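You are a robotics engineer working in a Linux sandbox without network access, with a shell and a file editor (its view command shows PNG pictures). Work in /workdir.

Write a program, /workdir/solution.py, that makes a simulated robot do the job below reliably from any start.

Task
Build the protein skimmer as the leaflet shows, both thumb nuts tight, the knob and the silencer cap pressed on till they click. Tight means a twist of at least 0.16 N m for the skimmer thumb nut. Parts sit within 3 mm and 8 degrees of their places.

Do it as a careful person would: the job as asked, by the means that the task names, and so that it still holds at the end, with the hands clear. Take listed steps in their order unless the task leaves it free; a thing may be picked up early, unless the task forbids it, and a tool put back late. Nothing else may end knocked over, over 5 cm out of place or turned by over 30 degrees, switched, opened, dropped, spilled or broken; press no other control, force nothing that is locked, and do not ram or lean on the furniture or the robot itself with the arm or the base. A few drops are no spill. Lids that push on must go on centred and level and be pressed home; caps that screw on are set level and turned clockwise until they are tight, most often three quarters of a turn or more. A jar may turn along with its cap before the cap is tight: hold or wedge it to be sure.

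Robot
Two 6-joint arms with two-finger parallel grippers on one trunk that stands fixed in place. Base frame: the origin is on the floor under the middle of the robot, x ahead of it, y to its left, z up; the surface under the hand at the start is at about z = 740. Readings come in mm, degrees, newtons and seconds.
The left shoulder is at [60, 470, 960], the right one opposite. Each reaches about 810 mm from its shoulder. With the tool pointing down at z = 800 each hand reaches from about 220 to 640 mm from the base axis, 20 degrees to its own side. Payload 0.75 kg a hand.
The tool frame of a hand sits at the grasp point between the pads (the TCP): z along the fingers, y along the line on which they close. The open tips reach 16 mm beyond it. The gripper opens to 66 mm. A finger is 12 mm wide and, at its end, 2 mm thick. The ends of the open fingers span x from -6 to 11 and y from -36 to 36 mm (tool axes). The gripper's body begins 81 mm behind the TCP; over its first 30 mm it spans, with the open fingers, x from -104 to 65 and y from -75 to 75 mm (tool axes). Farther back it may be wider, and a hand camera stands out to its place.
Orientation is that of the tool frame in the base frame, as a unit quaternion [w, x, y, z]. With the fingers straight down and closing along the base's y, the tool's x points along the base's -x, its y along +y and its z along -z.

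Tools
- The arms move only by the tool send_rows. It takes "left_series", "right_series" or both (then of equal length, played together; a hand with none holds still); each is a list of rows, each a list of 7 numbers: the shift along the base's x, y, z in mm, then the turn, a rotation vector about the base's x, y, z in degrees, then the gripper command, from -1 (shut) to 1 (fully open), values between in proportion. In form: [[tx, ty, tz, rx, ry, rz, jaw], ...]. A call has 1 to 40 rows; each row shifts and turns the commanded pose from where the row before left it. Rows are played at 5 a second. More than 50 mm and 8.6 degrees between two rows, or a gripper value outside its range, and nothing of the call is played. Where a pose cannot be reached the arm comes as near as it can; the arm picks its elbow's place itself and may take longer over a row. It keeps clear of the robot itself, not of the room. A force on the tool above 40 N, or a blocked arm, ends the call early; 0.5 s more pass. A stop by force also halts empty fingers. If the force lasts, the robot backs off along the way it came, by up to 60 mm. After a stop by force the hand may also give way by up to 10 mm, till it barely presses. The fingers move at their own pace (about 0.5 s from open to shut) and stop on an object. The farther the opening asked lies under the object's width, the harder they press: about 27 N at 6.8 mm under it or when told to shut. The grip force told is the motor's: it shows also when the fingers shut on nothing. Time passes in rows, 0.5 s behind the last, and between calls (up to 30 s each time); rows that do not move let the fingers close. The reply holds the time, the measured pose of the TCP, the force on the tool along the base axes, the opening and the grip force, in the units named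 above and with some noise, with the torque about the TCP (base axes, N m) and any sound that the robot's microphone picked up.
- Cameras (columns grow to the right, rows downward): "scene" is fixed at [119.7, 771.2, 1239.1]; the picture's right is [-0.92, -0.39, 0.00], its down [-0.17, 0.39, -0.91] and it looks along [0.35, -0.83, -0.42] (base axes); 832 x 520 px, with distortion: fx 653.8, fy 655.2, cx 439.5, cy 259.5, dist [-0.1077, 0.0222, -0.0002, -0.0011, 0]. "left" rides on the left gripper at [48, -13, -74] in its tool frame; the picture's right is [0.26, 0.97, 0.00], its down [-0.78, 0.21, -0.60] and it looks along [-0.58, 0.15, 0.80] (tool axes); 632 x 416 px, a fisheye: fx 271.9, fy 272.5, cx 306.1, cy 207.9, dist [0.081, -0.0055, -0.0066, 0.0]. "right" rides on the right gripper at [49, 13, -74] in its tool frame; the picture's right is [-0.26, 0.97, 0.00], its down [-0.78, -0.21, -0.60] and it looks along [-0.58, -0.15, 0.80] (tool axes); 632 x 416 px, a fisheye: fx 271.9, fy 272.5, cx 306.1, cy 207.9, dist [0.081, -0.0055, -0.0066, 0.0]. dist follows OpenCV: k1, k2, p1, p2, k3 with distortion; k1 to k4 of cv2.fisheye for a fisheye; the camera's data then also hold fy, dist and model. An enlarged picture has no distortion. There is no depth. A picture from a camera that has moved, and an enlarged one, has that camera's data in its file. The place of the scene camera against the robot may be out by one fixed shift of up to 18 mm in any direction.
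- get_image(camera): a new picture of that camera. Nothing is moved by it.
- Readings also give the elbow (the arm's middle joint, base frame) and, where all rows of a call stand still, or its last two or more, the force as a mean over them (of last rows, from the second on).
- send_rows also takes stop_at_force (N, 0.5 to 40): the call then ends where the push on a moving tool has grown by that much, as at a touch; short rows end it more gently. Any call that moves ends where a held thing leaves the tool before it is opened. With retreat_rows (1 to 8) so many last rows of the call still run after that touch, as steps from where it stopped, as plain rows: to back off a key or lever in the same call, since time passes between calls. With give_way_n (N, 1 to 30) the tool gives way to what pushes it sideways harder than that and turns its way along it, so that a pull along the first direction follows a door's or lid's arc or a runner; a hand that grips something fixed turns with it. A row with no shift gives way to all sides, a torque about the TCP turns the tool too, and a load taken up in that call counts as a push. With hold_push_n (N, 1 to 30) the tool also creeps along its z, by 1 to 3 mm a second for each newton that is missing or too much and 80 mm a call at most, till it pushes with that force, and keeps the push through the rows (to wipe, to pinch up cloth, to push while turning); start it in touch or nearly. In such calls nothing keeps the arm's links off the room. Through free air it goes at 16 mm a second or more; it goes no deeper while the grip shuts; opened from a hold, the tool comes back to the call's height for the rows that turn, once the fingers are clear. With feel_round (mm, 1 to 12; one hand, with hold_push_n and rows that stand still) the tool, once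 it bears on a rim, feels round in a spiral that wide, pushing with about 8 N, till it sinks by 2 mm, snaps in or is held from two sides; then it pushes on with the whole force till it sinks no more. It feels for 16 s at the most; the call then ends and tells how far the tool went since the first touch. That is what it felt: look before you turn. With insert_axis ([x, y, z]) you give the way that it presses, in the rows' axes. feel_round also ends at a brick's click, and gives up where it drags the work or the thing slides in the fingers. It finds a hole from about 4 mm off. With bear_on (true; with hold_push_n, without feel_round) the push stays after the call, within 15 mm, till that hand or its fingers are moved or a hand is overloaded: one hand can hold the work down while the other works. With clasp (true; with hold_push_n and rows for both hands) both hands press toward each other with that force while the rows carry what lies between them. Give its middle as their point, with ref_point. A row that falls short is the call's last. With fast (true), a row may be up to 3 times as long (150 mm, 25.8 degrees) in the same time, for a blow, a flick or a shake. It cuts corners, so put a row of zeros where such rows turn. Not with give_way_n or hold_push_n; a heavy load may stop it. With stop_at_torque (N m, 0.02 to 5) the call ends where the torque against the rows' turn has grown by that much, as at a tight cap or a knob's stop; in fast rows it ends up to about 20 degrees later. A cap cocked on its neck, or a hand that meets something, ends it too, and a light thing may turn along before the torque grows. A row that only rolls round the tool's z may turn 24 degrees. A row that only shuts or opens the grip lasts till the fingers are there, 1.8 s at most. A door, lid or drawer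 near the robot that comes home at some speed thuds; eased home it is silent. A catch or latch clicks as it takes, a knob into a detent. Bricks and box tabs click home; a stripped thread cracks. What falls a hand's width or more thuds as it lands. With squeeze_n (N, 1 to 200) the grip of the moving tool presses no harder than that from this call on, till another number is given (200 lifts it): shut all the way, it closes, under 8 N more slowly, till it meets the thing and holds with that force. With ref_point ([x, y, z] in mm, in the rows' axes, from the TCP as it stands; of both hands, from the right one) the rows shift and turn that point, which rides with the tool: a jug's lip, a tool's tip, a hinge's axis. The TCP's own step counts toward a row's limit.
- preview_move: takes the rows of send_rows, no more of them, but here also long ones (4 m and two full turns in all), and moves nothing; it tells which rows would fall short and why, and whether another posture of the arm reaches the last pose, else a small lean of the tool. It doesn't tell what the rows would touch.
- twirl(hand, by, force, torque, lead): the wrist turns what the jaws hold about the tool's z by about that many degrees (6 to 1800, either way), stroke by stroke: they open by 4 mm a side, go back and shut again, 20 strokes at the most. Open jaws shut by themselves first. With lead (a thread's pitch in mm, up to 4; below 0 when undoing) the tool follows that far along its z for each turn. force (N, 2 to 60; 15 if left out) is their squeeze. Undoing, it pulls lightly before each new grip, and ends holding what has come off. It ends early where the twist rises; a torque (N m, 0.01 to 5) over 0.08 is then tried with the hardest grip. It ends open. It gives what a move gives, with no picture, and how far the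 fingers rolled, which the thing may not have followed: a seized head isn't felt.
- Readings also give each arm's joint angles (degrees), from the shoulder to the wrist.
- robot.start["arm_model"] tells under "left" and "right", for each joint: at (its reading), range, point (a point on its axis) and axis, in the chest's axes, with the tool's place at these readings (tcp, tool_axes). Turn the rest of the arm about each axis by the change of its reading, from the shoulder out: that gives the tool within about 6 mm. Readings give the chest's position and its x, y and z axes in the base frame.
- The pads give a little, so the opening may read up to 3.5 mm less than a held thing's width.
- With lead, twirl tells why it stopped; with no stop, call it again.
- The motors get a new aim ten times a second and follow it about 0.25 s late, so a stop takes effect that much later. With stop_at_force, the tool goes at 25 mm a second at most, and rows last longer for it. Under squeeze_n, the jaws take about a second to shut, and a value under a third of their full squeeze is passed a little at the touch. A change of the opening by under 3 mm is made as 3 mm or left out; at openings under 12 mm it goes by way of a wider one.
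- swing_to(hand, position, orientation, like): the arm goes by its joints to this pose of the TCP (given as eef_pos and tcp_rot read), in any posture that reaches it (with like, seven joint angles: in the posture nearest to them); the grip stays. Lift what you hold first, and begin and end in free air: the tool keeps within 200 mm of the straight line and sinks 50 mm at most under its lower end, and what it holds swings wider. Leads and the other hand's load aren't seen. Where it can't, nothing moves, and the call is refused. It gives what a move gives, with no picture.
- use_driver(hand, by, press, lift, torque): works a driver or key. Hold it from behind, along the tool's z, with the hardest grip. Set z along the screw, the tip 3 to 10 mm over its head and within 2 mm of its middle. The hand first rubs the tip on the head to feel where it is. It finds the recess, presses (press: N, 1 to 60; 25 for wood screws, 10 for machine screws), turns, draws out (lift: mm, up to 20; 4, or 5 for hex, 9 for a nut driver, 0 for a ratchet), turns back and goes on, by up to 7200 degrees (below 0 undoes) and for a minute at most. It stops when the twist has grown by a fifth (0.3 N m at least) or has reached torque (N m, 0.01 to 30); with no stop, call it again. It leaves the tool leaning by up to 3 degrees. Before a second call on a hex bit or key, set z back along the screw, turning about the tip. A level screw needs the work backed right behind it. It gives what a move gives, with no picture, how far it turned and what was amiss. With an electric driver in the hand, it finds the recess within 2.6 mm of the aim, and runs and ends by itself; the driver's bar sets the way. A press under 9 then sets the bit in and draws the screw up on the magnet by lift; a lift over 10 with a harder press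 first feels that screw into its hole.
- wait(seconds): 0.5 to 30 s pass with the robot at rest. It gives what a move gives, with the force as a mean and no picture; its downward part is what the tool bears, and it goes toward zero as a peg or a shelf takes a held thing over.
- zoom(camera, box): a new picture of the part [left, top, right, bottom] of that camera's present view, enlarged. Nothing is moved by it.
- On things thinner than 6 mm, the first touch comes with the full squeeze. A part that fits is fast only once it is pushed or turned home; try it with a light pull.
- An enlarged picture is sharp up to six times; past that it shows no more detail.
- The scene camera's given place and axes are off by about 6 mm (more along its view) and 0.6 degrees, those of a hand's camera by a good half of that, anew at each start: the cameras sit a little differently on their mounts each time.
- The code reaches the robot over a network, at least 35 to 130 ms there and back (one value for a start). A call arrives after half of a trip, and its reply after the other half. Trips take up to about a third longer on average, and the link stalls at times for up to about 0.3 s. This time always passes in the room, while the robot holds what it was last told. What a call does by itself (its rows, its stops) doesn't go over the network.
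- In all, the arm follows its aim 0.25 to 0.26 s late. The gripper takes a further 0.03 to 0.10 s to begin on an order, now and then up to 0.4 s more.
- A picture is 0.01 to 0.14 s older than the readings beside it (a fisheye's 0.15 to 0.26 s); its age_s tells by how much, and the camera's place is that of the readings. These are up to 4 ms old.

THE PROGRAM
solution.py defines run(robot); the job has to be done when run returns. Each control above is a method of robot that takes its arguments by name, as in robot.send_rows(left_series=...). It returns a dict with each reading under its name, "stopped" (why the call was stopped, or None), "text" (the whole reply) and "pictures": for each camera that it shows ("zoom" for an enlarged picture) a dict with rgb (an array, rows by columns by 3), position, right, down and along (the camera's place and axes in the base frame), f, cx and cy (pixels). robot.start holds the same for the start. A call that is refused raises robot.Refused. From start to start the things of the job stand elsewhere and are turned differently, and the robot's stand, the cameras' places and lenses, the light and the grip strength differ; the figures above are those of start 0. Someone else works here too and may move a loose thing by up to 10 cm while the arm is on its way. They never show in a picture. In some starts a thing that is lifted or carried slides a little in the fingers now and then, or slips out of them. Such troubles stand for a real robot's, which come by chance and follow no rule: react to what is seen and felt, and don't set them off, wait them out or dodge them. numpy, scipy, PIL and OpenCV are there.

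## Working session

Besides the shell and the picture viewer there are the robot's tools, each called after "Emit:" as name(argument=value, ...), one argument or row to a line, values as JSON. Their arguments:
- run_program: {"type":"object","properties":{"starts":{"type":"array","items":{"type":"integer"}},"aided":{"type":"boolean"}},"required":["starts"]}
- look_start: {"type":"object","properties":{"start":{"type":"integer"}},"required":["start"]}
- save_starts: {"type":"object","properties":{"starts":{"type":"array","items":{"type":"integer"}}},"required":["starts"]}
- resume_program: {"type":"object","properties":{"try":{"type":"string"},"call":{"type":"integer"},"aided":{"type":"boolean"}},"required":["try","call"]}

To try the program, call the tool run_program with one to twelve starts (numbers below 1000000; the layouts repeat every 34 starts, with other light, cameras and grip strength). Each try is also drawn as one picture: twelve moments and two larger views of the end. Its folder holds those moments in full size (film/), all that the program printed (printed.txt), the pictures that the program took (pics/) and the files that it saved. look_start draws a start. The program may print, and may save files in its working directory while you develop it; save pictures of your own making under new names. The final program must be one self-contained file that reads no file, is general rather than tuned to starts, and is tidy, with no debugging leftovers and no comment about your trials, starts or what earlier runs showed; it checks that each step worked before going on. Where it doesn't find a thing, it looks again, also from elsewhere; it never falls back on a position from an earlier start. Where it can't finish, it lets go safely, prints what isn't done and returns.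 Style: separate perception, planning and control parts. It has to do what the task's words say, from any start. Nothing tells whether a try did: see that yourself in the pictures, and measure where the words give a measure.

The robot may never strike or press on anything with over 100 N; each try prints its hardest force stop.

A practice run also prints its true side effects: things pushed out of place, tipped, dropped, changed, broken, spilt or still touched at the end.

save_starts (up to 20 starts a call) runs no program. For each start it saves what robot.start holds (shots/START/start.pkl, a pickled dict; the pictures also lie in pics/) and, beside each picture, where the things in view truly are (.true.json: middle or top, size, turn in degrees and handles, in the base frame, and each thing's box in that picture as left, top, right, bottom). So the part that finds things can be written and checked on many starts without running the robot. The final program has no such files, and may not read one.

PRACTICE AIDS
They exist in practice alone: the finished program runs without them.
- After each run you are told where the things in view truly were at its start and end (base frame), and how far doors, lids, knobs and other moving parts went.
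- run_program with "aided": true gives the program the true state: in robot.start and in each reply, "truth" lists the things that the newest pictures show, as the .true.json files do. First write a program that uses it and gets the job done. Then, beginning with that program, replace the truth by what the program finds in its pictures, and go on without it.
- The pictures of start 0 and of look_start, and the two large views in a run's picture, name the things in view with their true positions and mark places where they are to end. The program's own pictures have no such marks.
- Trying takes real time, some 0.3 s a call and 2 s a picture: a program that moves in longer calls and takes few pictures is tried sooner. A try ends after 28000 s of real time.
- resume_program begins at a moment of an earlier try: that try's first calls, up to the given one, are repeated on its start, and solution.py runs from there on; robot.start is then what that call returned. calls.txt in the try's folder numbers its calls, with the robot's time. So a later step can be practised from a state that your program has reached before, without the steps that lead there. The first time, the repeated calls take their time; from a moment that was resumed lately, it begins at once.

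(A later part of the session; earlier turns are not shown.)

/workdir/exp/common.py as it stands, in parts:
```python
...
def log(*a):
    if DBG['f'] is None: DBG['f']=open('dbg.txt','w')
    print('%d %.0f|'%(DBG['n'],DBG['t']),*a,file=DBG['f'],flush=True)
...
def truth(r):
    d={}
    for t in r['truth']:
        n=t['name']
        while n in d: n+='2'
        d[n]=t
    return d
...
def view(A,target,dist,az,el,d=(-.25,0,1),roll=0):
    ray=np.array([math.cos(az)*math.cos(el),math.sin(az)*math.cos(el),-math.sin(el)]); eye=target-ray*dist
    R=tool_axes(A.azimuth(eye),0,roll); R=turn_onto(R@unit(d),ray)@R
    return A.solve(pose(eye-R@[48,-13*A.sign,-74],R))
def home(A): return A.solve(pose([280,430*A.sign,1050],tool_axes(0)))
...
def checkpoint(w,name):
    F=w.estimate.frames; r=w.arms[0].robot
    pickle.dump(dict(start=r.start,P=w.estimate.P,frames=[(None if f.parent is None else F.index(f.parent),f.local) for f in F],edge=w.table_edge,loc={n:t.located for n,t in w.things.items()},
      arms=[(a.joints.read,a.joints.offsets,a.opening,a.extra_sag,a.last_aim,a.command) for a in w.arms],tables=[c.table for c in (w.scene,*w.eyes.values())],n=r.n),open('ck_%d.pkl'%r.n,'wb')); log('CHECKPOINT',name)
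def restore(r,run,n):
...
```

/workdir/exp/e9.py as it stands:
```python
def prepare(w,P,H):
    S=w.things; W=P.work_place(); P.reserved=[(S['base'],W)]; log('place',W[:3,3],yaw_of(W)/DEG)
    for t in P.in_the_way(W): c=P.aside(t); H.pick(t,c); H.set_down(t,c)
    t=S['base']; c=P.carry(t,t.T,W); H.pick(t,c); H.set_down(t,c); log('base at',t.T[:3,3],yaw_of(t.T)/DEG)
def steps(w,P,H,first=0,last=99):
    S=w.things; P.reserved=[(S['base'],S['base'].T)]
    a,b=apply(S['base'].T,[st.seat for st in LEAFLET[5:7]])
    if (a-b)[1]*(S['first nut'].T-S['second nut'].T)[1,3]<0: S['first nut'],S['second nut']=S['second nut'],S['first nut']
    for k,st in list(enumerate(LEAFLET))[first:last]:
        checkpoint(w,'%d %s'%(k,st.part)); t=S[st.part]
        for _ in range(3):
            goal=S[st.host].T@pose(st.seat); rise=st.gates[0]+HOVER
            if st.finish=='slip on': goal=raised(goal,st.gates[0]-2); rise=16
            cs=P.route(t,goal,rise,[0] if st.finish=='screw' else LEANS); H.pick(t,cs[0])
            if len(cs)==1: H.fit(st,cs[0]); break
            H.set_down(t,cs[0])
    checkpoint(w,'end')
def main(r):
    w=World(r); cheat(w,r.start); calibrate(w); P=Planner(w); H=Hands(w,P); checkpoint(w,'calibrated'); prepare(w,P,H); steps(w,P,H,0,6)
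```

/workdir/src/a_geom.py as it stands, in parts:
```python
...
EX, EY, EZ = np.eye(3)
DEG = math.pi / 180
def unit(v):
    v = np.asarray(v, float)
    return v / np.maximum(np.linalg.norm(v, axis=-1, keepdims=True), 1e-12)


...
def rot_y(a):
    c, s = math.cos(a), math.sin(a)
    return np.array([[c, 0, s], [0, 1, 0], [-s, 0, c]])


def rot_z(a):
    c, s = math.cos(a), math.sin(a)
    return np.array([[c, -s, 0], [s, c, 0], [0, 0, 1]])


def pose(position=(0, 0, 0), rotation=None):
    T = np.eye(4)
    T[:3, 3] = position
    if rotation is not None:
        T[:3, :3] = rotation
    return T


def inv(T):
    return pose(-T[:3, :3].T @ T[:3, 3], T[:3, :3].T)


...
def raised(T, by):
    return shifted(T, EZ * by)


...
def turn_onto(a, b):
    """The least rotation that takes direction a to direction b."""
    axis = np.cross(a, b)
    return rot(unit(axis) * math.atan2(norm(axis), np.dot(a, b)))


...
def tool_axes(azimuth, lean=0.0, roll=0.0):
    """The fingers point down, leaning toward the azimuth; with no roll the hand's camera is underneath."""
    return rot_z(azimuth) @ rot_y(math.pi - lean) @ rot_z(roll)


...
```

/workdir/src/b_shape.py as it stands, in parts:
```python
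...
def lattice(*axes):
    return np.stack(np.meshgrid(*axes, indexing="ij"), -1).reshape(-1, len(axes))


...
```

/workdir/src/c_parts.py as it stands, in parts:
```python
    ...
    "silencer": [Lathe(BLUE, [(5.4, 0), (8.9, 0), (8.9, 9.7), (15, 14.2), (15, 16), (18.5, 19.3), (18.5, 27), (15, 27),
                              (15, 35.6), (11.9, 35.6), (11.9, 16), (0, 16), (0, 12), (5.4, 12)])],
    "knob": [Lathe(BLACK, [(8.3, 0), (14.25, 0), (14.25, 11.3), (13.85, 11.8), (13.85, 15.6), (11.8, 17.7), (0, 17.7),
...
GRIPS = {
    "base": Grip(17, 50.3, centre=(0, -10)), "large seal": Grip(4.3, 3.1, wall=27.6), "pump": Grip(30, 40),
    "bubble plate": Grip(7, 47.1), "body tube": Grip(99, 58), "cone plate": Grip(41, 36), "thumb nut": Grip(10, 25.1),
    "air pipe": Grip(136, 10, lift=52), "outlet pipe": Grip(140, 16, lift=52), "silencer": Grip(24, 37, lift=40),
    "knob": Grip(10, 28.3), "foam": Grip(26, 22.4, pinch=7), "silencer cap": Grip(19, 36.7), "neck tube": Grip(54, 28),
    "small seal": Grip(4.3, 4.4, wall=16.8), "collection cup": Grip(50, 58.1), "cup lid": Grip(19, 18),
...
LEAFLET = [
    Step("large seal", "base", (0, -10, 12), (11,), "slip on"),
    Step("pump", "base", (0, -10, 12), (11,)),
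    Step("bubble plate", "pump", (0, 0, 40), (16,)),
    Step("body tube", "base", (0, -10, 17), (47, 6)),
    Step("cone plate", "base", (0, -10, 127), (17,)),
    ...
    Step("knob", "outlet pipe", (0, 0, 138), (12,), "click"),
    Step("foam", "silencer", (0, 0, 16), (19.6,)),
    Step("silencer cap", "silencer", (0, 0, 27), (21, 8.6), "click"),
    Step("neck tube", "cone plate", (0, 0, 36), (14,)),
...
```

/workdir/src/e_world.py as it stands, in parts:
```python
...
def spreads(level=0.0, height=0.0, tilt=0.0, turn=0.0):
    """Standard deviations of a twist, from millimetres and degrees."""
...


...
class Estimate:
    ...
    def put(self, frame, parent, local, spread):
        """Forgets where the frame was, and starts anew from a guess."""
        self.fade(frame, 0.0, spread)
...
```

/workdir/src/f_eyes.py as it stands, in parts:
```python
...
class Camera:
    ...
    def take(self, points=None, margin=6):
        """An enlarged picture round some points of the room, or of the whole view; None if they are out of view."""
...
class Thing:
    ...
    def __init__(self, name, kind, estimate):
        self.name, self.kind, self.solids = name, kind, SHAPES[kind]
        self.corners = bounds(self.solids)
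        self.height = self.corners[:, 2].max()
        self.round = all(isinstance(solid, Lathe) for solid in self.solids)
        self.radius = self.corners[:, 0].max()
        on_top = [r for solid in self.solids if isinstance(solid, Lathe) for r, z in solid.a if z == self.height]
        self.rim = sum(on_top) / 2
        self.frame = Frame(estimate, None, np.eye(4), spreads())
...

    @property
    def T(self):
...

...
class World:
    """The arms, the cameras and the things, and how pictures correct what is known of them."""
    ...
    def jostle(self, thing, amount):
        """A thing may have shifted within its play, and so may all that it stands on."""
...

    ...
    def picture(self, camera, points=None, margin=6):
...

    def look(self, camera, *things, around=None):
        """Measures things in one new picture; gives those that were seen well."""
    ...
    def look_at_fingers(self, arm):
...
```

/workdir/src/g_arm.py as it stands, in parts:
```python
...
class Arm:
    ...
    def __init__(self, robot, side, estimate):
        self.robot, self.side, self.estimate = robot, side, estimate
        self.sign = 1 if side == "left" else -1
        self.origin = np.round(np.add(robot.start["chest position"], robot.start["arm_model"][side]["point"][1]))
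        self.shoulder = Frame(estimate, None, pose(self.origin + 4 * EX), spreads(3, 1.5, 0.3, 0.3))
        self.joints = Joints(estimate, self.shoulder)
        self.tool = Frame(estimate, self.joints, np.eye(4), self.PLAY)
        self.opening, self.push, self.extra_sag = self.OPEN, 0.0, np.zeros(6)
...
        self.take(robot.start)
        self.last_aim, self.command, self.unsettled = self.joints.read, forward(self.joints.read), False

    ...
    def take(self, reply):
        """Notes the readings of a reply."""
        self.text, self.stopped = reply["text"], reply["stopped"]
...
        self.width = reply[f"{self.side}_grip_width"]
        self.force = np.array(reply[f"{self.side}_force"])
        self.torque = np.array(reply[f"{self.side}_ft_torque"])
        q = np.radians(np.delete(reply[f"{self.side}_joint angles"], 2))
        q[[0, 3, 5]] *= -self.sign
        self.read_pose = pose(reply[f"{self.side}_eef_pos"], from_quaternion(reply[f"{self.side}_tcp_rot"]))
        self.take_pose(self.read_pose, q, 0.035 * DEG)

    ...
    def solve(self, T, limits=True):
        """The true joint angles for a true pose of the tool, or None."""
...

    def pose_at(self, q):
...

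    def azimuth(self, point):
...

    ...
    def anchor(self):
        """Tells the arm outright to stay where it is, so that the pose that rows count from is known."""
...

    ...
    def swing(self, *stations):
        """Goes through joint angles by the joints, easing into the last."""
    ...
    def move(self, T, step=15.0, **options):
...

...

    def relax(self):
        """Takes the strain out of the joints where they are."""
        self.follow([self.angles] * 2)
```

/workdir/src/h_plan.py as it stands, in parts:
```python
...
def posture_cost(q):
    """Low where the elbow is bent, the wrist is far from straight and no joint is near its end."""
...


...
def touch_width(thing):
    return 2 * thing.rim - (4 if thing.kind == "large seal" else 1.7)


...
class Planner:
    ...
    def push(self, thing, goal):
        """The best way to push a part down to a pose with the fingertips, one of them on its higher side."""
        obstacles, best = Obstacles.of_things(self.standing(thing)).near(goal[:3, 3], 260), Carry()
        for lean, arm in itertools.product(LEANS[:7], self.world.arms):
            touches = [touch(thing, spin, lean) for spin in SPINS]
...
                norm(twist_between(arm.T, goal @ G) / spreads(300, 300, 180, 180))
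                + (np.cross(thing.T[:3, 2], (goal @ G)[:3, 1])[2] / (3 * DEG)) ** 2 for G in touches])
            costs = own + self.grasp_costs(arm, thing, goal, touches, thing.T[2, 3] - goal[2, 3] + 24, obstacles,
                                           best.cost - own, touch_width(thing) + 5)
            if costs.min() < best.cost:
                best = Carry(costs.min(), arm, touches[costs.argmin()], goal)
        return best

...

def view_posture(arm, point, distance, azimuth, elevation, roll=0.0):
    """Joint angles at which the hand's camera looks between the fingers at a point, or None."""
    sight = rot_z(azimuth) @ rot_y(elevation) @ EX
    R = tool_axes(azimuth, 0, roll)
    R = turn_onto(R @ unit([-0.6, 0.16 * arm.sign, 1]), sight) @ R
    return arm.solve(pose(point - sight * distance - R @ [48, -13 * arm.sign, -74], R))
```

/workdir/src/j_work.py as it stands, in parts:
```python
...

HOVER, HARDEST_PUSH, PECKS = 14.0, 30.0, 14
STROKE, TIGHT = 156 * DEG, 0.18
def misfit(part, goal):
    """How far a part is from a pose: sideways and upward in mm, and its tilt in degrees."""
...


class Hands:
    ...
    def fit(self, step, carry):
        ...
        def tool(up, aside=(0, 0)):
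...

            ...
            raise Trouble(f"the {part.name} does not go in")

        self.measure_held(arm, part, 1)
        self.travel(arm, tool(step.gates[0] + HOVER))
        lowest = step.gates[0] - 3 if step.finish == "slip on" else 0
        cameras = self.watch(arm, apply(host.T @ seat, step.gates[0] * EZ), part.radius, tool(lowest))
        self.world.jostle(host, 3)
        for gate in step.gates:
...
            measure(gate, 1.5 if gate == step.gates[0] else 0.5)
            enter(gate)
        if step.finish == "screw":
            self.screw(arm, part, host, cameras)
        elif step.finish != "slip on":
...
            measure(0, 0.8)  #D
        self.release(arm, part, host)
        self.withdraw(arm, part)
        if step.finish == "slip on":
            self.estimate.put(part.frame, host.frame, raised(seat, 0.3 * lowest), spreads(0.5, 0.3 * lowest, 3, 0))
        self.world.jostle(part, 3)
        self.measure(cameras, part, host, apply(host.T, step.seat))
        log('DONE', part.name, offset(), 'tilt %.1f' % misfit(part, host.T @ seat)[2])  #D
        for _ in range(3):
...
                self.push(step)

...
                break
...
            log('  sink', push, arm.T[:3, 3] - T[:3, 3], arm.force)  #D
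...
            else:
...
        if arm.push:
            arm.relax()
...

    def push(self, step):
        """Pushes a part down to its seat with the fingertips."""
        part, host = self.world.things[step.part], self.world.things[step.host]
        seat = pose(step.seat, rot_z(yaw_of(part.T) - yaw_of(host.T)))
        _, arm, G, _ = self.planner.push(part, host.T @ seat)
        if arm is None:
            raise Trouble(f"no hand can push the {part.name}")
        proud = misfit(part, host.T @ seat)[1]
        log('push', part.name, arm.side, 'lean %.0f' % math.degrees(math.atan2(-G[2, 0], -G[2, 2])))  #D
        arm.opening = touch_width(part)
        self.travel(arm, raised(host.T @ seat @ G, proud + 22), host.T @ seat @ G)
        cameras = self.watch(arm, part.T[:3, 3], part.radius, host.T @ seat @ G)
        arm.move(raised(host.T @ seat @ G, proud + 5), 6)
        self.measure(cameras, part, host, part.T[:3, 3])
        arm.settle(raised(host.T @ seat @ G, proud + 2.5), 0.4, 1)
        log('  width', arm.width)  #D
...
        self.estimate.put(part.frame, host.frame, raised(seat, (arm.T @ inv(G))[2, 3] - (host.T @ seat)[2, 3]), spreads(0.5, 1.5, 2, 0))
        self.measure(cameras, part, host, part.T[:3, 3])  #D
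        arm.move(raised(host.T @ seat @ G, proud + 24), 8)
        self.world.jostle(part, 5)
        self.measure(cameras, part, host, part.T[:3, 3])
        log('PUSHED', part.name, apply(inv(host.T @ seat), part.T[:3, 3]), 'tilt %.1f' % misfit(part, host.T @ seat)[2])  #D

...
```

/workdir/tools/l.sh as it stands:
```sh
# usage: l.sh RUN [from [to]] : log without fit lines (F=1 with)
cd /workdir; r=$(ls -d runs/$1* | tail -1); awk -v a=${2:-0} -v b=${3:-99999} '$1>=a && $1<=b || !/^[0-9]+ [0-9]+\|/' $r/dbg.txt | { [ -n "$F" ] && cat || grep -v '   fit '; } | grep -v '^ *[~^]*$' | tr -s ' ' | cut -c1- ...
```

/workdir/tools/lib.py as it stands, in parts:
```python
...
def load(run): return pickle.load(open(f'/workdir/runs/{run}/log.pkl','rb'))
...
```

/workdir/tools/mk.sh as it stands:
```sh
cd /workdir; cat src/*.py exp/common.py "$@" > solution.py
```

View /tmp/m.png

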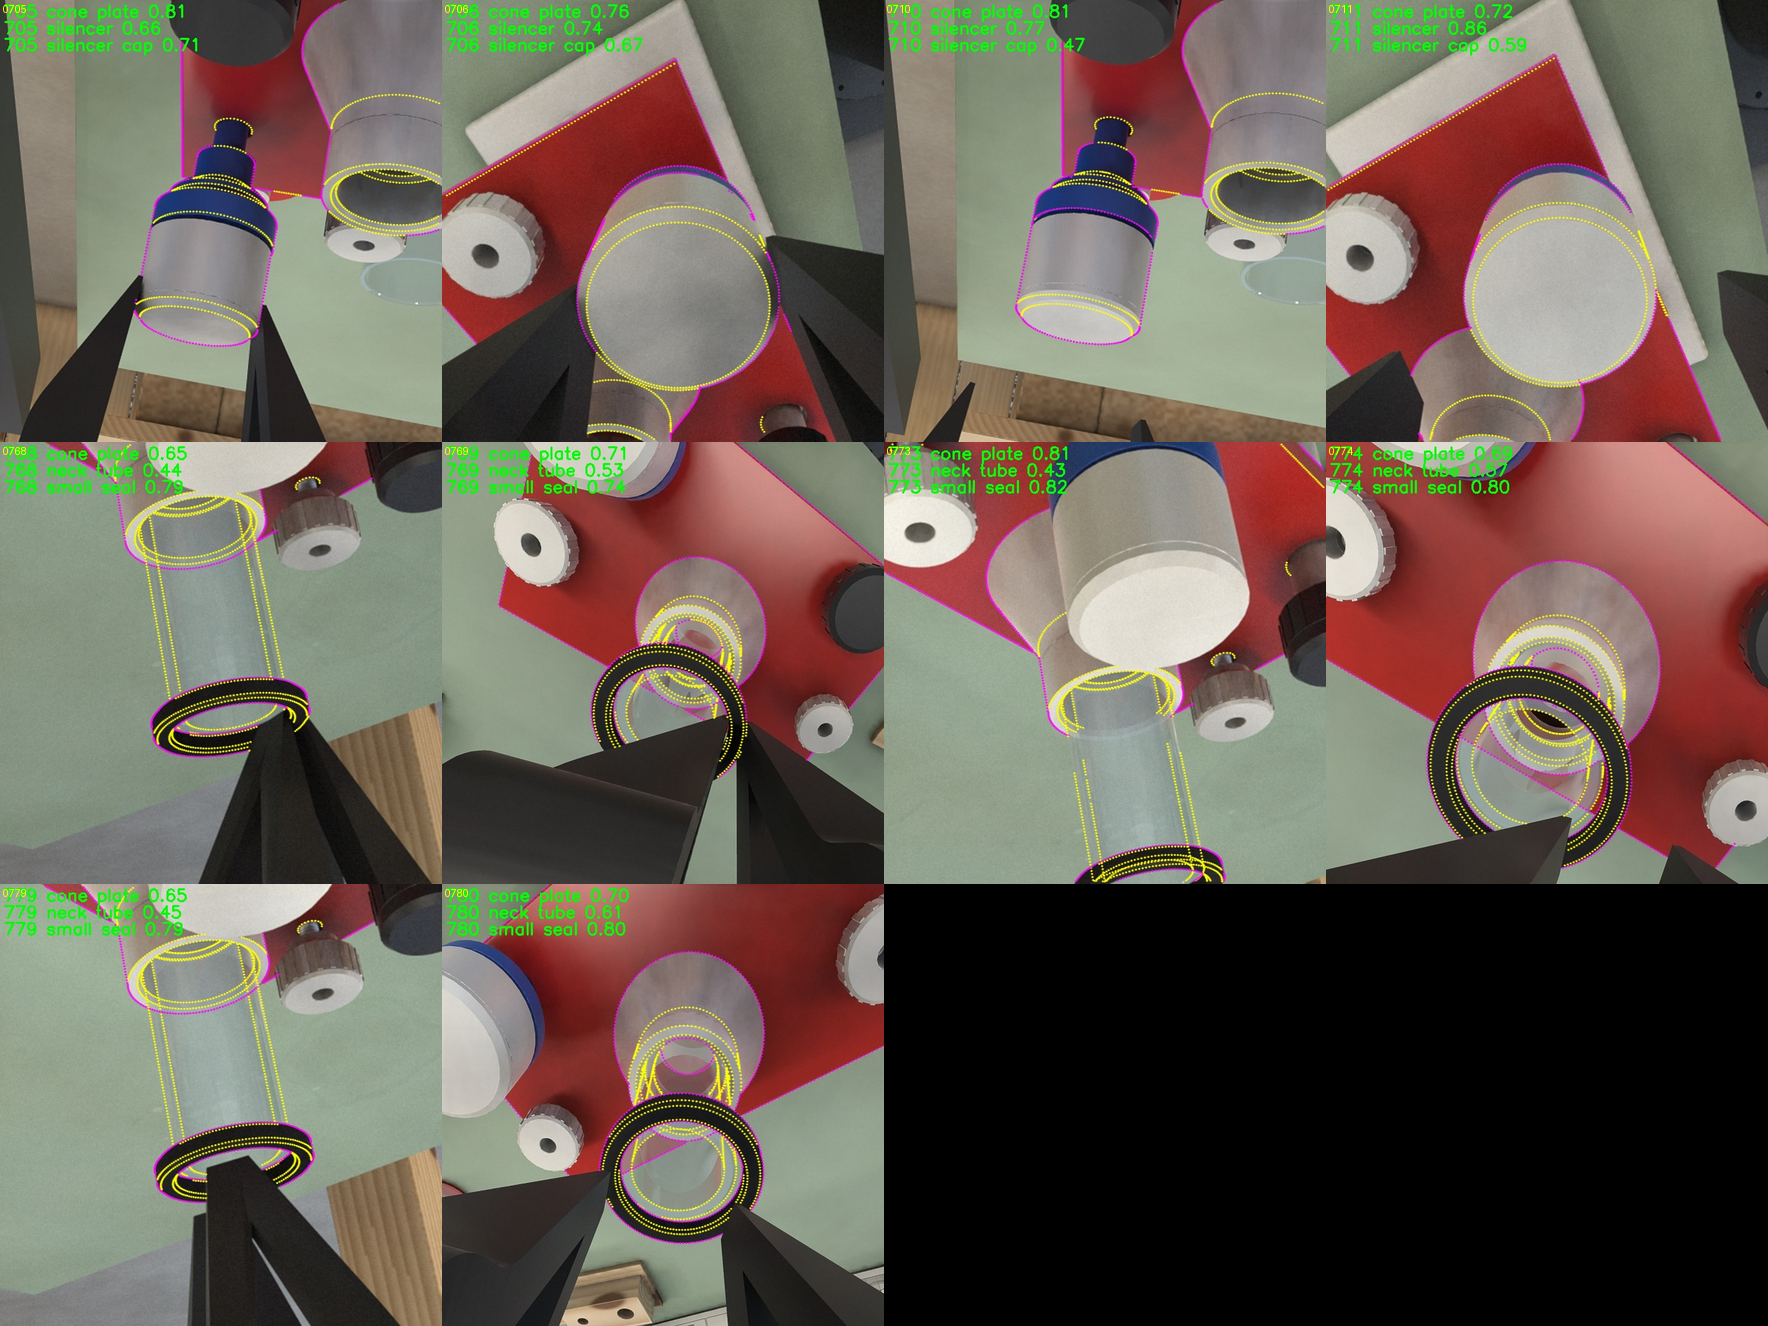

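```bash
cd /workdir && python3 - <<'E'
p='src/j_work.py'; s=open(p).read()
a=s.index("    def sink("); b=s.index("    def push(self, step)")
s=s[:a]+'''    def sink(self, arm, T, least=0.0, most=HARDEST_PUSH, near=0.7):
        """Goes down to a pose, pushing harder while it is held back, and ends with the least force or with a click."""
        push, stride, clicks = 0.0, 6.0, arm.clicks
        for _ in range(40):
            left = arm.T[2, 3] - T[2, 3]
            if arm.clicks > clicks or push > most or (left < near + arm.push / 15 and arm.push >= least) or left < -3:
                break
            step = np.clip(left, 0.8, stride)
            arm.move(raised(T, left - step), min(2.6, step / 2), push=push)
            log('  sink', push, arm.T[:3, 3] - T[:3, 3], arm.force)  #D
            if left < 1.5 or arm.T[2, 3] - T[2, 3] > left - 0.5 * step:
                push, stride = push + 5, 2.0
            else:
                stride = min(2 * stride, 4 if push else 10)
        if arm.push:
            arm.relax()
        return arm.clicks > clicks

'''+s[b:]
s=s.replace("self.sink(arm, tool(gate + HOVER))","self.sink(arm, tool(gate + HOVER), most=10, near=5)")
s=s.replace('''            self.sink(arm, tool(0), 24 if step.finish == "click" else 6)''','''            part.clicked = self.sink(arm, tool(0), 0 if part.kind == "foam" else 10, 20)''')
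s=s.replace('''        self.sink(arm, host.T @ seat @ G, 24 if step.finish == "click" else 6)
''','''        if proud > 20:
            self.sink(arm, raised(host.T @ seat @ G, proud - 9), most=10)
            self.world.jostle(part, 5); self.estimate.put(part.frame, host.frame, raised(seat, (arm.T @ inv(G))[2, 3] - (host.T @ seat)[2, 3]), spreads(0.5, 1.5, 4, 0)); self.world.look(cameras[1], part, host)  #D
        part.clicked |= self.sink(arm, host.T @ seat @ G, HARDEST_PUSH if step.finish == "click" else 5)
''')
s=s.replace('''            if misfit(part, host.T @ seat)[1] > 1.2 and step.finish != "screw":''','''            if misfit(part, host.T @ seat)[1] > 1.2 and step.finish != "screw" or step.finish == "click" and not part.clicked:''')
s=s.replace("14.0, 25.0, 14","14.0, 30.0, 14")
open(p,'w').write(s)
p='src/g_arm.py'; s=open(p).read()
s=s.replace('''        self.text, self.stopped = reply["text"], reply["stopped"]
''','''        self.text, self.stopped = reply["text"], reply["stopped"]
        self.clicks += any(sound in (reply.get("heard") or "") for sound in ("snap", "click"))
''')
s=s.replace("        self.take(robot.start)\n","        self.clicks = 0\n        self.take(robot.start)\n")
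a=s.index("    def press("); b=s.index("    def relax(")
s=s[:a]+s[b:]
open(p,'w').write(s)
p='src/f_eyes.py'; s=open(p).read()
s=s.replace("        self.located = False\n","        self.located = self.clicked = False\n")
open(p,'w').write(s)
p='src/h_plan.py'; s=open(p).read()
s=s.replace('(4 if GRIPS[thing.kind].wall else 1.7)','(4 if thing.kind == "large seal" else 1.7)')
s=s.replace("own = (lean / (20 * DEG)) ** 2 + np.array([","own = (lean / (10 * DEG)) ** 2 + np.array([")
open(p,'w').write(s)
p='src/c_parts.py'; s=open(p).read()
s=s.replace("(11.9, 18), (0, 18)","(11.9, 16), (0, 16)").replace('(0, 0, 18), (17.6,)','(0, 0, 16), (19.6,)').replace("(23, 8.6)","(21, 8.6)")
open(p,'w').write(s)
E
cat > exp/r2.py <<'E'
def main(r):
    w=restore(r,'024_start3',711); P=Planner(w); H=Hands(w,P)
    H.push(LEAFLET[12])
    steps(w,P,H,13,17)
E
sh tools/mk.sh exp/e9.py exp/r2.py
```

```text
(no output)
```

Emit:
resume_program(
  try="024_start3",
  call=711,
  aided=true,
)

```text
start 3: the program ran to its end; ended at 1423 s after 205 calls; force stops 0; side effects: none; picture: runs/025_start3/film.png
truly, at the start (base frame, mm): skimmer base middle [405.0, 3.0, 812.0], turned -170.0 degrees; large seal middle [278.0, 281.0, 759.0], turned -80.0 degrees; skimmer pump middle [330.0, -129.0, 768.0], turned -18.0 degrees; bubble plate middle [416.0, 174.0, 746.0], turned 84.0 degrees; body tube middle [558.0, 72.0, 795.0], turned 22.0 degrees; cone plate middle [585.0, 306.0, 765.0], turned 169.0 degrees; outlet pipe middle [556.0, -178.0, 823.0], turned -96.0 degrees; air pipe middle [550.0, -228.0, 820.0], turned -96.0 degrees; air silencer middle [461.0, -208.0, 758.0], turned 146.0 degrees; silencer foam middle [487.0, -105.0, 756.0], turned 20.0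 degrees; neck tube middle [632.0, -297.0, 772.0], turned -82.0 degrees; small seal middle [292.0, 203.0, 759.0], turned -80.0 degrees; collection cup middle [392.0, -288.0, 770.0], turned -70.0 degrees; cup lid middle [301.0, -297.0, 753.0], turned -97.0 degrees; skimmer thumb nut middle [474.0, 114.0, 748.0], turned 1.0 degrees; skimmer thumb nut middle [408.0, -137.0, 748.0], turned -145.0 degrees
truly, at the end (base frame, mm): skimmer base middle [308.0, -4.0, 812.0], turned 95.0 degrees; large seal middle [318.0, -3.0, 754.0], turned -36.0 degrees; skimmer pump middle [318.0, -2.0, 780.0], turned 5.0 degrees; bubble plate middle [319.0, -3.0, 798.0], turned 64.0 degrees; body tube middle [318.0, -2.0, 812.0], turned 5.0 degrees; cone plate middle [305.0, -4.0, 892.0], turned 95.0 degrees; outlet pipe middle [268.0, 39.0, 827.0], turned -50.0 degrees; air pipe middle [276.0, -53.0, 825.0], turned -1.0 degrees; air silencer middle [276.0, -55.0, 903.0], turned 170.0 degrees; silencer foam middle [277.0, -55.0, 917.0], turned 50.0 degrees; neck tube middle [317.0, -3.0, 935.0], turned -42.0 degrees; small seal middle [317.0, -3.0, 920.0], turned -7.0 degrees; collection cup middle [317.0, -2.0, 952.0], turned -71.0 degrees; cup lid middle [316.0, -2.0, 990.0], turned -161.0 degrees; skimmer thumb nut middle [313.0, 63.0, 889.0], turned 136.0 degrees; skimmer thumb nut middle [323.0, -69.0, 889.0], turned -26.0 degrees
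```

```bash
cd /workdir && W=200 sh tools/l.sh 025 | head -150
```

```text
711 0| push silencer cap right lean 0
721 1196| width 15.1
722 1197| sink 0.0 [-0.39 -0.43 -0.35] [0.4 2.9 3.1]
723 1198| sink 0.0 [-0.3 -0.42 -0.57] [-4.2 -6.1 -1.5]
724 1200| sink 5.0 [-0.62 0.52 -1.69] [-3.8 -3.5 3.6]
725 1201| sink 10.0 [-0.12 0.42 -2.01] [ 4. 7.5 15.1]
726 1202| sink 15.0 [-0.63 -0.38 -2.27] [-2.7 -3.5 14. ]
727 1203| sink 20.0 [-1.35 -1.7 -2.2 ] [ 4.2 9.2 16.4]
728 1205| TEXT send_rows heard: snap
728 1205| sink 25.0 [-1.05 -0.43 -3.18] [-3.7 -7.6 22.2]
736 1211| PUSHED silencer cap [-0.14 -0.18 -2.42] tilt 0.5
736 1211| CHECKPOINT 13 neck tube
736 1211| pick neck tube right lean 10 cost 0.1
744 1222| at [ 0.13 -0.3 0.64 0.04 0.09 -0.07]
745 1223| width 26.2
753 1233| measured [ 0.31 1.32 32.05] tilt 0.4 F [ 6.6 11.7 0.9]
757 1238| aligned [0. 0.] [ 1.99 -0.81 16.71]
758 1240| landed [-0.17 -0.44 10.54] [ 0.7 -1.1 2.1]
761 1240| measured [-0.25 0.94 10.39] tilt 0.5 F [1. 0.7 3.2]
762 1243| sink 0.0 [-0.86 -0.39 2.39] [-2.6 -7.6 -0.7]
763 1244| sink 0.0 [-0.59 0.12 1.3 ] [ 6. 13.4 2. ]
764 1245| sink 5.0 [-0.39 -0.16 -0.1 ] [-2.6 -3.5 5.1]
765 1246| sink 10.0 [-0.77 -0.59 -0.32] [-1.2 -0.7 8.8]
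769 1248| measured [-0.15 0.74 0.02] tilt 0.1 F [ 1.6 2.5 -0.1]
774 1253| DONE neck tube [-0.35 0.19 0.23] tilt 0.2
774 1253| CHECKPOINT 14 small seal
774 1253| pick small seal left lean 0 cost 3.2
780 1262| at [-0.44 0.18 -0.22 0.06 -0.03 -0.09]
781 1263| width 4.3
790 1277| measured [-0.27 -1.11 62.72] tilt 0.7 F [-4.6 7.9 -1.2]
794 1282| aligned [0. 0.] [-0.48 1.01 49.55]
795 1283| landed [ 0.3 -1.28 50.45] [ 8.4 -15.2 2.2]
796 1284| pushed 1 [ 0.05 -0.62 48.9 ] [ 8.4 -13.1 3.1]
799 1286| measured [ 0.48 -0.22 48.93] tilt 0.1 F [ 6.5 -13.3 2.2]
804 1290| DONE small seal [ 0.56 -0.12 48.66] tilt 0.2
804 1290| push small seal left lean 0
811 1298| width 31.3
812 1300| sink 0.0 [-0.6 -0.23 9.27] [ 7.7 -14.8 4.5]
813 1301| sink 5.0 [ 0.88 -0.57 8.9 ] [-3.2 5.5 4.8]
814 1302| sink 10.0 [-0.2 -0.48 4.33] [ 3.6 -7.2 15.1]
815 1303| sink 10.0 [-0.43 -0.28 4.24] [ 5.4 -11.1 9.7]
819 1307| sink 0.0 [ 0.49 -0.43 43.8 ] [-1.9 2.6 8. ]
820 1308| sink 5.0 [ 0.37 -0.4 43.72] [-5.7 11.2 2.3]
821 1310| sink 10.0 [-0.28 0.06 43.69] [ 3.3 -6.1 7.5]
822 1311| sink 15.0 [ 0.36 -0.25 36.89] [-3.5 7.6 9.8]
823 1312| sink 15.0 [ 0.17 -0.08 36.96] [ 5.1 -9.7 14.5]
824 1313| sink 20.0 [-0.45 0.05 24.13] [ 2.7 -4.9 15.5]
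825 1314| sink 20.0 [-0.75 0.51 20.06] [ 5. -9.9 15.4]
826 1316| sink 20.0 [-0.57 0.88 4.03] [ 2.4 -6.1 16.2]
827 1317| sink 20.0 [-0.7 1.07 -0.32] [ 3.9 -9.8 13.8]
835 1324| PUSHED small seal [-0.37 0.93 -0.08] tilt 0.5
835 1324| CHECKPOINT 15 collection cup
835 1324| pick collection cup right lean 10 cost 0.2
843 1335| at [ 0.02 -0.14 0.34 -0.02 -0.01 -0.03]
844 1337| width 57.1
853 1352| measured [-0.21 1.34 59.08] tilt 0.6 F [ -4.9 -12.2 -6.4]
857 1357| aligned [0. 0.] [ 0.16 -1.14 46.71]
858 1358| landed [-0.48 -0.65 40.8 ] [3.5 6.2 3.3]
861 1359| measured [-0.86 0.26 40.98] tilt 0.3 F [2.7 5.9 3.2]
862 1362| sink 0.0 [ 0.54 0.33 37.93] [ 8.1 15.7 4.6]
863 1363| sink 0.0 [ 0.68 0.28 28.24] [3.5 5.5 2.8]
864 1365| sink 0.0 [ 1.09 0.51 18.11] [ 8.7 13.2 3.4]
865 1366| sink 0.0 [0.59 0.27 8.48] [5.3 9.2 1. ]
866 1368| sink 0.0 [0.88 0.74 0.05] [0.6 1. 1.9]
867 1369| sink 0.0 [0.56 0.48 0.09] [4.7 7.3 5.3]
868 1370| sink 5.0 [ 0.54 0.47 -0.02] [ 6.7 10.7 10.5]
869 1371| sink 10.0 [ 0.48 0.2 -0.15] [-2.4 -4.1 6.1]
873 1374| measured [-0.57 1.11 0.3 ] tilt 0.9 F [ 3.4 5.8 -0.1]
878 1379| DONE collection cup [-0.42 0.59 0.49] tilt 1.2
878 1379| CHECKPOINT 16 cup lid
878 1379| pick cup lid right lean 10 cost 0.5
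888 1393| at [-0.29 -0.01 0.18 -0.08 -0.01 -0.07]
889 1394| width 16.6
897 1404| measured [ 0.05 0.92 20.48] tilt 0.3 F [ -5.6 -12.7 -4.9]
900 1408| aligned [0. 0.] [0.37 0.07 9.36]
901 1410| landed [-0.53 0.17 2.79] [6.5 9.7 6.8]
904 1411| measured [-1.14 -0.19 2.99] tilt 0.4 F [4.5 9.8 6.8]
905 1413| sink 0.0 [ 0.43 -0.44 2.72] [ 7.2 12.6 7.1]
906 1414| sink 5.0 [ 0.56 -0.3 2.43] [ -4.7 -11.8 1.3]
907 1416| sink 10.0 [-0.74 -1.25 -0.92] [-3.5 -6.2 8. ]
911 1418| measured [-0.55 -0.01 -0.34] tilt 0.3 F [ 0.3 0.9 -1.3]
916 1423| DONE cup lid [ 0. 0.17 -0.36] tilt 0.4
916 1423| CHECKPOINT end
```

```bash
cd /workdir; cat tools/layouts.py | head -12; python3 tools/layouts.py
```

```text
from lib import *
import json
def layout(k):
    d={}
    for f in glob.glob(f'/workdir/shots/{k}/**/*.true.json',recursive=True):
        for t in json.load(open(f))['things']:
            n=t['name']
            if n in d and d[n]['centre']!=t['centre']: n+='2'
            d[n]=t
    return d
if __name__=='__main__':
    ims=[];far={}
skimmer base [514, 527, 541, 557, 566, 568, 575, 576, 581, 589, 590, 600, 605, 607, 608, 614, 641, 648, 648, 672]
large seal [280, 289, 292, 305, 315, 323, 323, 332, 339, 340, 345, 358, 363, 368, 401, 402, 407, 412, 414, 415]
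skimmer pump [262, 312, 367, 435, 449, 454, 458, 478, 483, 486, 499, 531, 555, 556, 570, 581, 612, 665, 709, 716]
bubble plate [301, 356, 398, 423, 430, 431, 452, 459, 463, 470, 474, 479, 480, 493, 500, 532, 578, 599, 664, 701]
body tube [295, 295, 318, 348, 364, 386, 399, 415, 430, 431, 448, 451, 484, 485, 489, 501, 508, 514, 582, 638]
cone plate [474, 532, 535, 537, 538, 539, 543, 545, 549, 550, 575, 582, 584, 587, 588, 588, 603, 605, 606, 629]
outlet pipe [492, 530, 540, 540, 554, 566, 576, 586, 599, 600, 607, 610, 612, 625, 626, 628, 630, 635, 642, 675]
air pipe [489, 514, 527, 532, 533, 547, 548, 564, 578, 580, 581, 583, 587, 588, 592, 606, 608, 610, 623, 644]
air silencer [299, 314, 344, 422, 426, 479, 486, 506, 506, 517, 521, 560, 574, 582, 603, 609, 611, 632, 640, 690]
silencer foam [319, 328, 337, 360, 372, 383, 402, 415, 483, 495, 496, 498, 507, 523, 542, 545, 562, 663, 710, 711]
neck tube [353, 355, 369, 373, 410, 448, 455, 462, 478, 482, 484, 508, 527, 529, 542, 568, 583, 598, 614, 660]
small seal [315, 325, 354, 367, 375, 378, 378, 379, 380, 389, 402, 417, 426, 427, 446, 461, 471, 485, 486, 488]
collection cup [298, 311, 330, 363, 371, 379, 384, 424, 427, 429, 432, 436, 456, 470, 475, 490, 532, 635, 655, 678]
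cup lid [295, 297, 316, 318, 345, 384, 391, 394, 394, 395, 408, 415, 423, 438, 453, 479, 508, 537, 624, 676]
skimmer thumb nut [355, 386, 471, 481, 481, 518, 521, 528, 531, 546, 548, 601, 614, 623, 647, 649, 658, 696, 704, 717]
skimmer thumb nut2 [322, 339, 365, 373, 375, 402, 434, 440, 441, 449, 454, 464, 482, 494, 497, 503, 553, 681, 698, 704]
```

View /tmp/p.png

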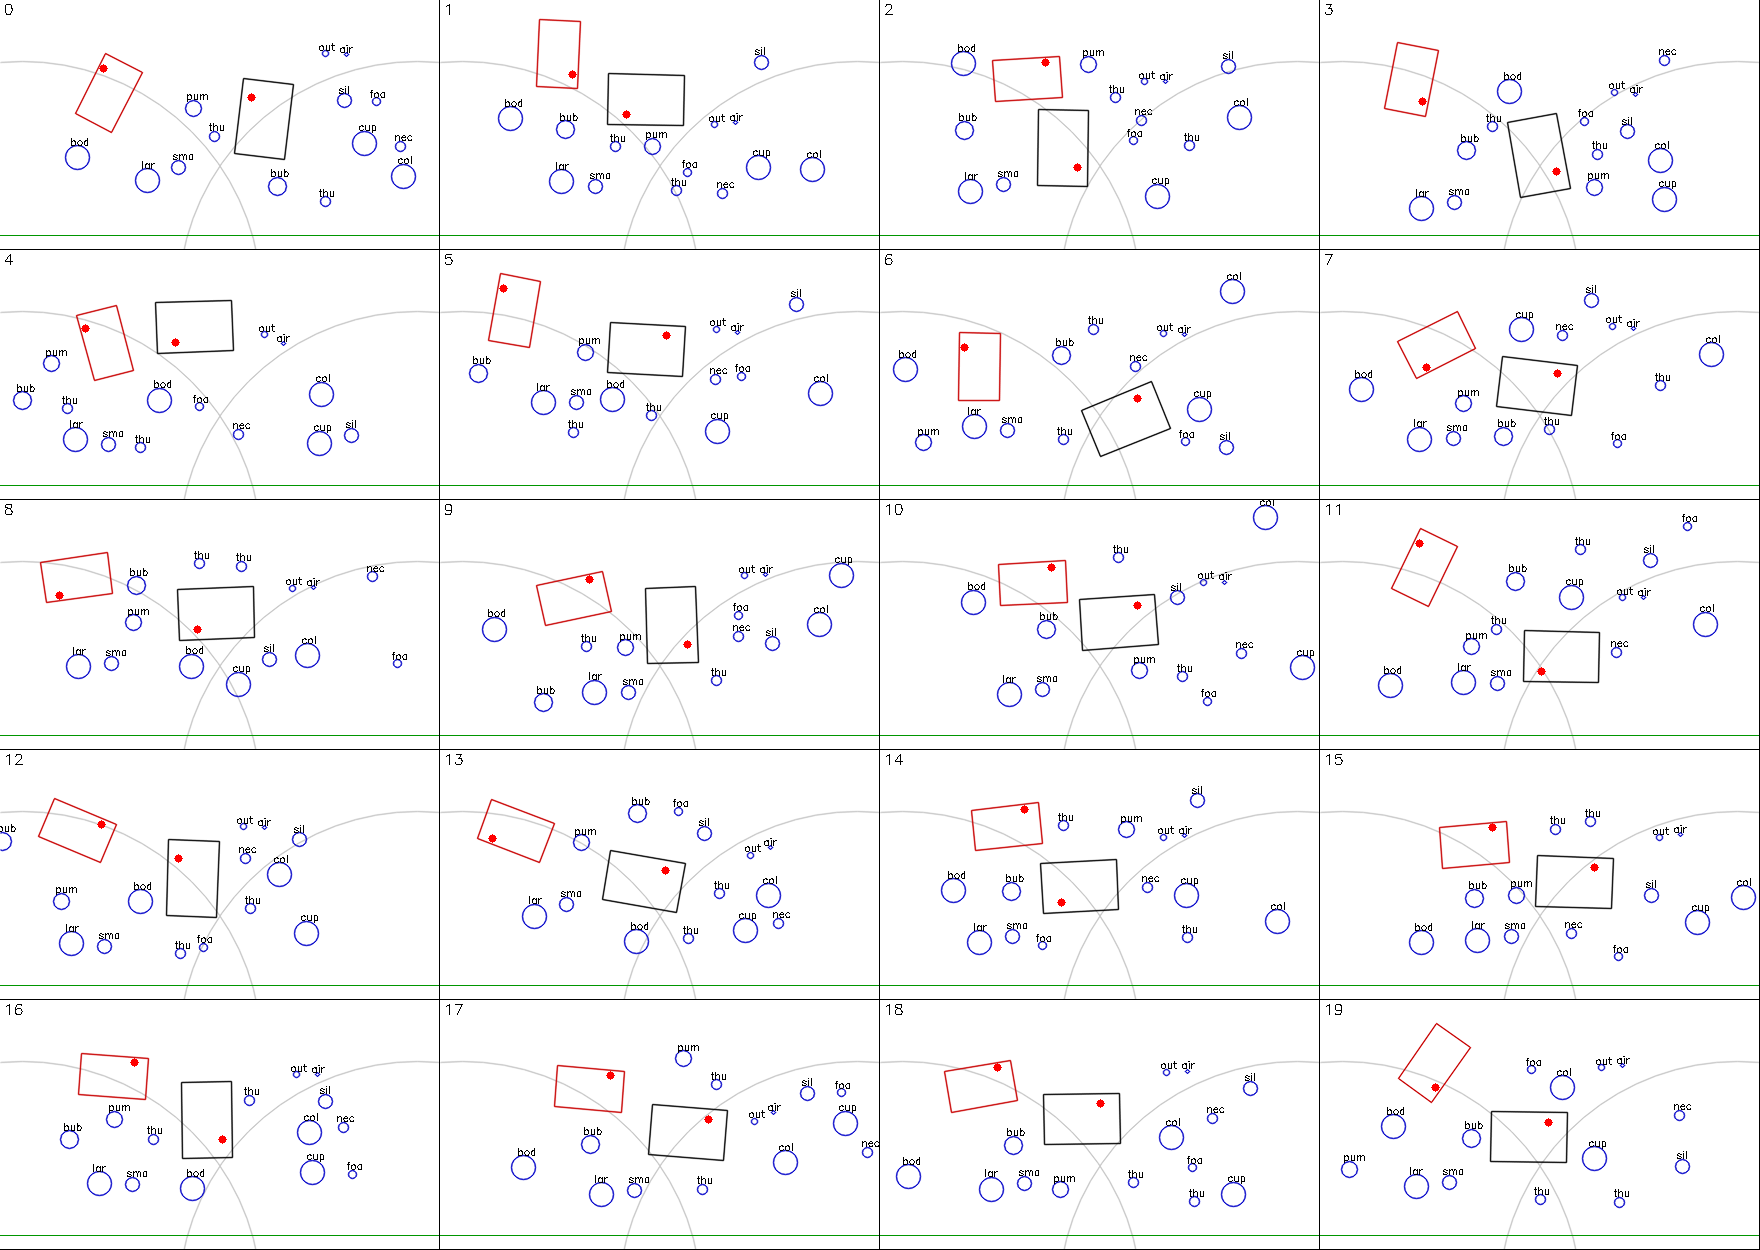

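```bash
cd /workdir && python3 - <<'E'
p='src/h_plan.py'; s=open(p).read()
a=s.index("def view_posture(")
s=s[:a]+'''def view_posture(arm, point, distance, azimuth, elevation, roll=0.0, squint=0.6):
    """Joint angles at which the hand's camera sees a point, squinting toward the gap between the fingers; or None."""
    sight = rot_z(azimuth) @ rot_y(elevation) @ EX
    R = tool_axes(azimuth, 0, roll)
    R = turn_onto(R @ unit([-squint, 0.27 * squint * arm.sign, 1]), sight) @ R
    return arm.solve(pose(point - sight * distance - R @ [48, -13 * arm.sign, -74], R))


def overlook(arm, point, distance=370.0, around=0.0, roll=0.0):
    """Joint angles at which the hand's camera looks steeply down at a point, or None."""
    views = [(view_posture(arm, point, distance, arm.azimuth(point) + around, elevation * DEG, roll, 0.35), elevation)
             for elevation in range(50, 90, 5)]
    return min(views, key=lambda view: posture_cost(view[0]) + ((view[1] - 68) / 15) ** 2)[0]
'''
open(p,'w').write(s)
E
cat > exp/e12.py <<'E'
def main(r):
    w=World(r); S=[]
    def snap(A,c,h,tag):
        p=w.picture(w.eyes[A],c+lattice((-h,h),(-h,h),(0,))); S.append(dict(n=r.n,side=A.side,tag=tag)); checkpoint(w,tag)
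    for A in w.arms: A.anchor(); A.swing(home(A)); w.look_at_fingers(A)
    for A in w.arms:
        c=np.array([480,0,740.]); A.swing(overlook(A,c,430)); snap(A,c,190,'first'); A.swing(home(A))
    t=truth(r.start)['skimmer base']; B=w.things['base']; B.located=True; w.estimate.put(B.frame,None,pose([*t['centre'][:2],740],rot_z(t['yaw']*DEG)),spreads(15,.1,.02,3))
    for A in w.arms:
        c=B.T[:3,3]+[0,0,50]
        for d,a,ro in ((400,0,0),(330,.7,-1),(330,-.6,1)): A.swing(overlook(A,c,d,a*A.sign,ro)); w.look(w.eyes[A],B); log(A.T[:3,3])
        A.swing(home(A)); log(A.joints.offsets/DEG,B.T[:3,3],t['centre'])
    w.look(w.scene,B)
    for A in w.arms:
        for x,y in ((320,450),(570,450),(570,270),(570,90),(320,90),(320,270)):
            c=np.array([x,y*A.sign,740.]); A.swing(overlook(A,c)); snap(A,c,160,'survey'); log(A.T[:3,3])
        A.swing(home(A))
    pickle.dump(S,open('snaps.pkl','wb'))
E
sh tools/mk.sh exp/e12.py; cat > /tmp/t.py <<'E'
import sys; sys.path.insert(0,'/workdir/tools')
from lib import *
class R: start=pickle.load(open('/workdir/shots/3/start.pkl','rb'))
w=World(R)
for A in w.arms:
  for x,y,d,a,ro in [(480,0,430,0,0),(320,450,370,0,0),(570,450,370,0,0),(570,270,370,0,0),(570,90,370,0,0),(320,90,370,0,0),(320,270,370,0,0)]+[(x,y,380,a,ro) for x,y in ((570,-60),(380,60)) for a,ro in ((.7,-1),(-.6,1))]:
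    q=overlook(A,np.array([x,y*A.sign,740.]),d,a*A.sign,ro); print(x,y,None if q is None else ((q/DEG).round(),A.pose_at(q)[:3,3].round(),A.pose_at(q)[2,2].round(2)))
E
python3 /tmp/t.py | tr -s ' '; df -h /workdir | tail -1; du -sh runs
```

```text
480 0 (array([-46., 27., 52., -5., 95., 4.]), array([ 400., 98., 1060.]), np.float64(-0.99))
320 450 (array([ 3., -34., 130., -5., 84., 9.]), array([ 243., 461., 1014.]), np.float64(-1.0))
570 450 (array([ 1., 14., 81., -5., 85., 5.]), array([ 493., 458., 1014.]), np.float64(-1.0))
570 270 (array([-19., 21., 70., -5., 89., 4.]), array([ 500., 303., 1014.]), np.float64(-1.0))
570 90 (array([-35., 33., 52., -5., 89., 4.]), array([ 492., 154., 1006.]), np.float64(-0.99))
320 90 (array([-53., 4., 94., -5., 82., 5.]), array([ 281., 157., 1014.]), np.float64(-1.0))
320 270 (array([-33., -21., 120., -5., 80., 7.]), array([ 262., 321., 1014.]), np.float64(-1.0))
570 -60 (array([-54., 36., 53., 4., 63., -97.]), array([433., -26., 998.]), np.float64(-0.88))
570 -60 (array([-38., 37., 51., -4., 70., 93.]), array([531., 90., 990.]), np.float64(-0.92))
380 60 (array([-56., 1., 99., -6., 58., -93.]), array([ 293., 99., 1018.]), np.float64(-0.93))
380 60 (array([-51., 9., 87., 8., 73., 86.]), array([ 361., 144., 1021.]), np.float64(-0.97))
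480 0 (array([46., 27., 52., 5., 95., -4.]), array([ 400., -98., 1060.]), np.float64(-0.99))
320 450 (array([ -3., -34., 130., 5., 84., -9.]), array([ 243., -461., 1014.]), np.float64(-1.0))
570 450 (array([-1., 14., 81., 5., 85., -5.]), array([ 493., -458., 1014.]), np.float64(-1.0))
570 270 (array([19., 21., 70., 5., 89., -4.]), array([ 500., -303., 1014.]), np.float64(-1.0))
570 90 (array([35., 33., 52., 5., 89., -4.]), array([ 492., -154., 1006.]), np.float64(-0.99))
320 90 (array([53., 4., 94., 5., 82., -5.]), array([ 281., -157., 1014.]), np.float64(-1.0))
320 270 (array([ 33., -21., 120., 5., 80., -7.]), array([ 262., -321., 1014.]), np.float64(-1.0))
570 -60 None
570 -60 None
380 60 (array([ 65., 28., 59., -11., 101., -1.]), array([ 294., -64., 1021.]), np.float64(-0.97))
380 60 (array([35., 24., 68., 21., 96., -0.]), array([ 394., -154., 1018.]), np.float64(-0.93))
/dev/vda        252G  3.2G   78G   4% /
1.6G	runs
```

```bash
cd /workdir && sed -i 's/a\*A.sign,ro))/a*A.sign,ro*A.sign))/' exp/e12.py && sh tools/mk.sh exp/e12.py
```

```text
(no output)
```

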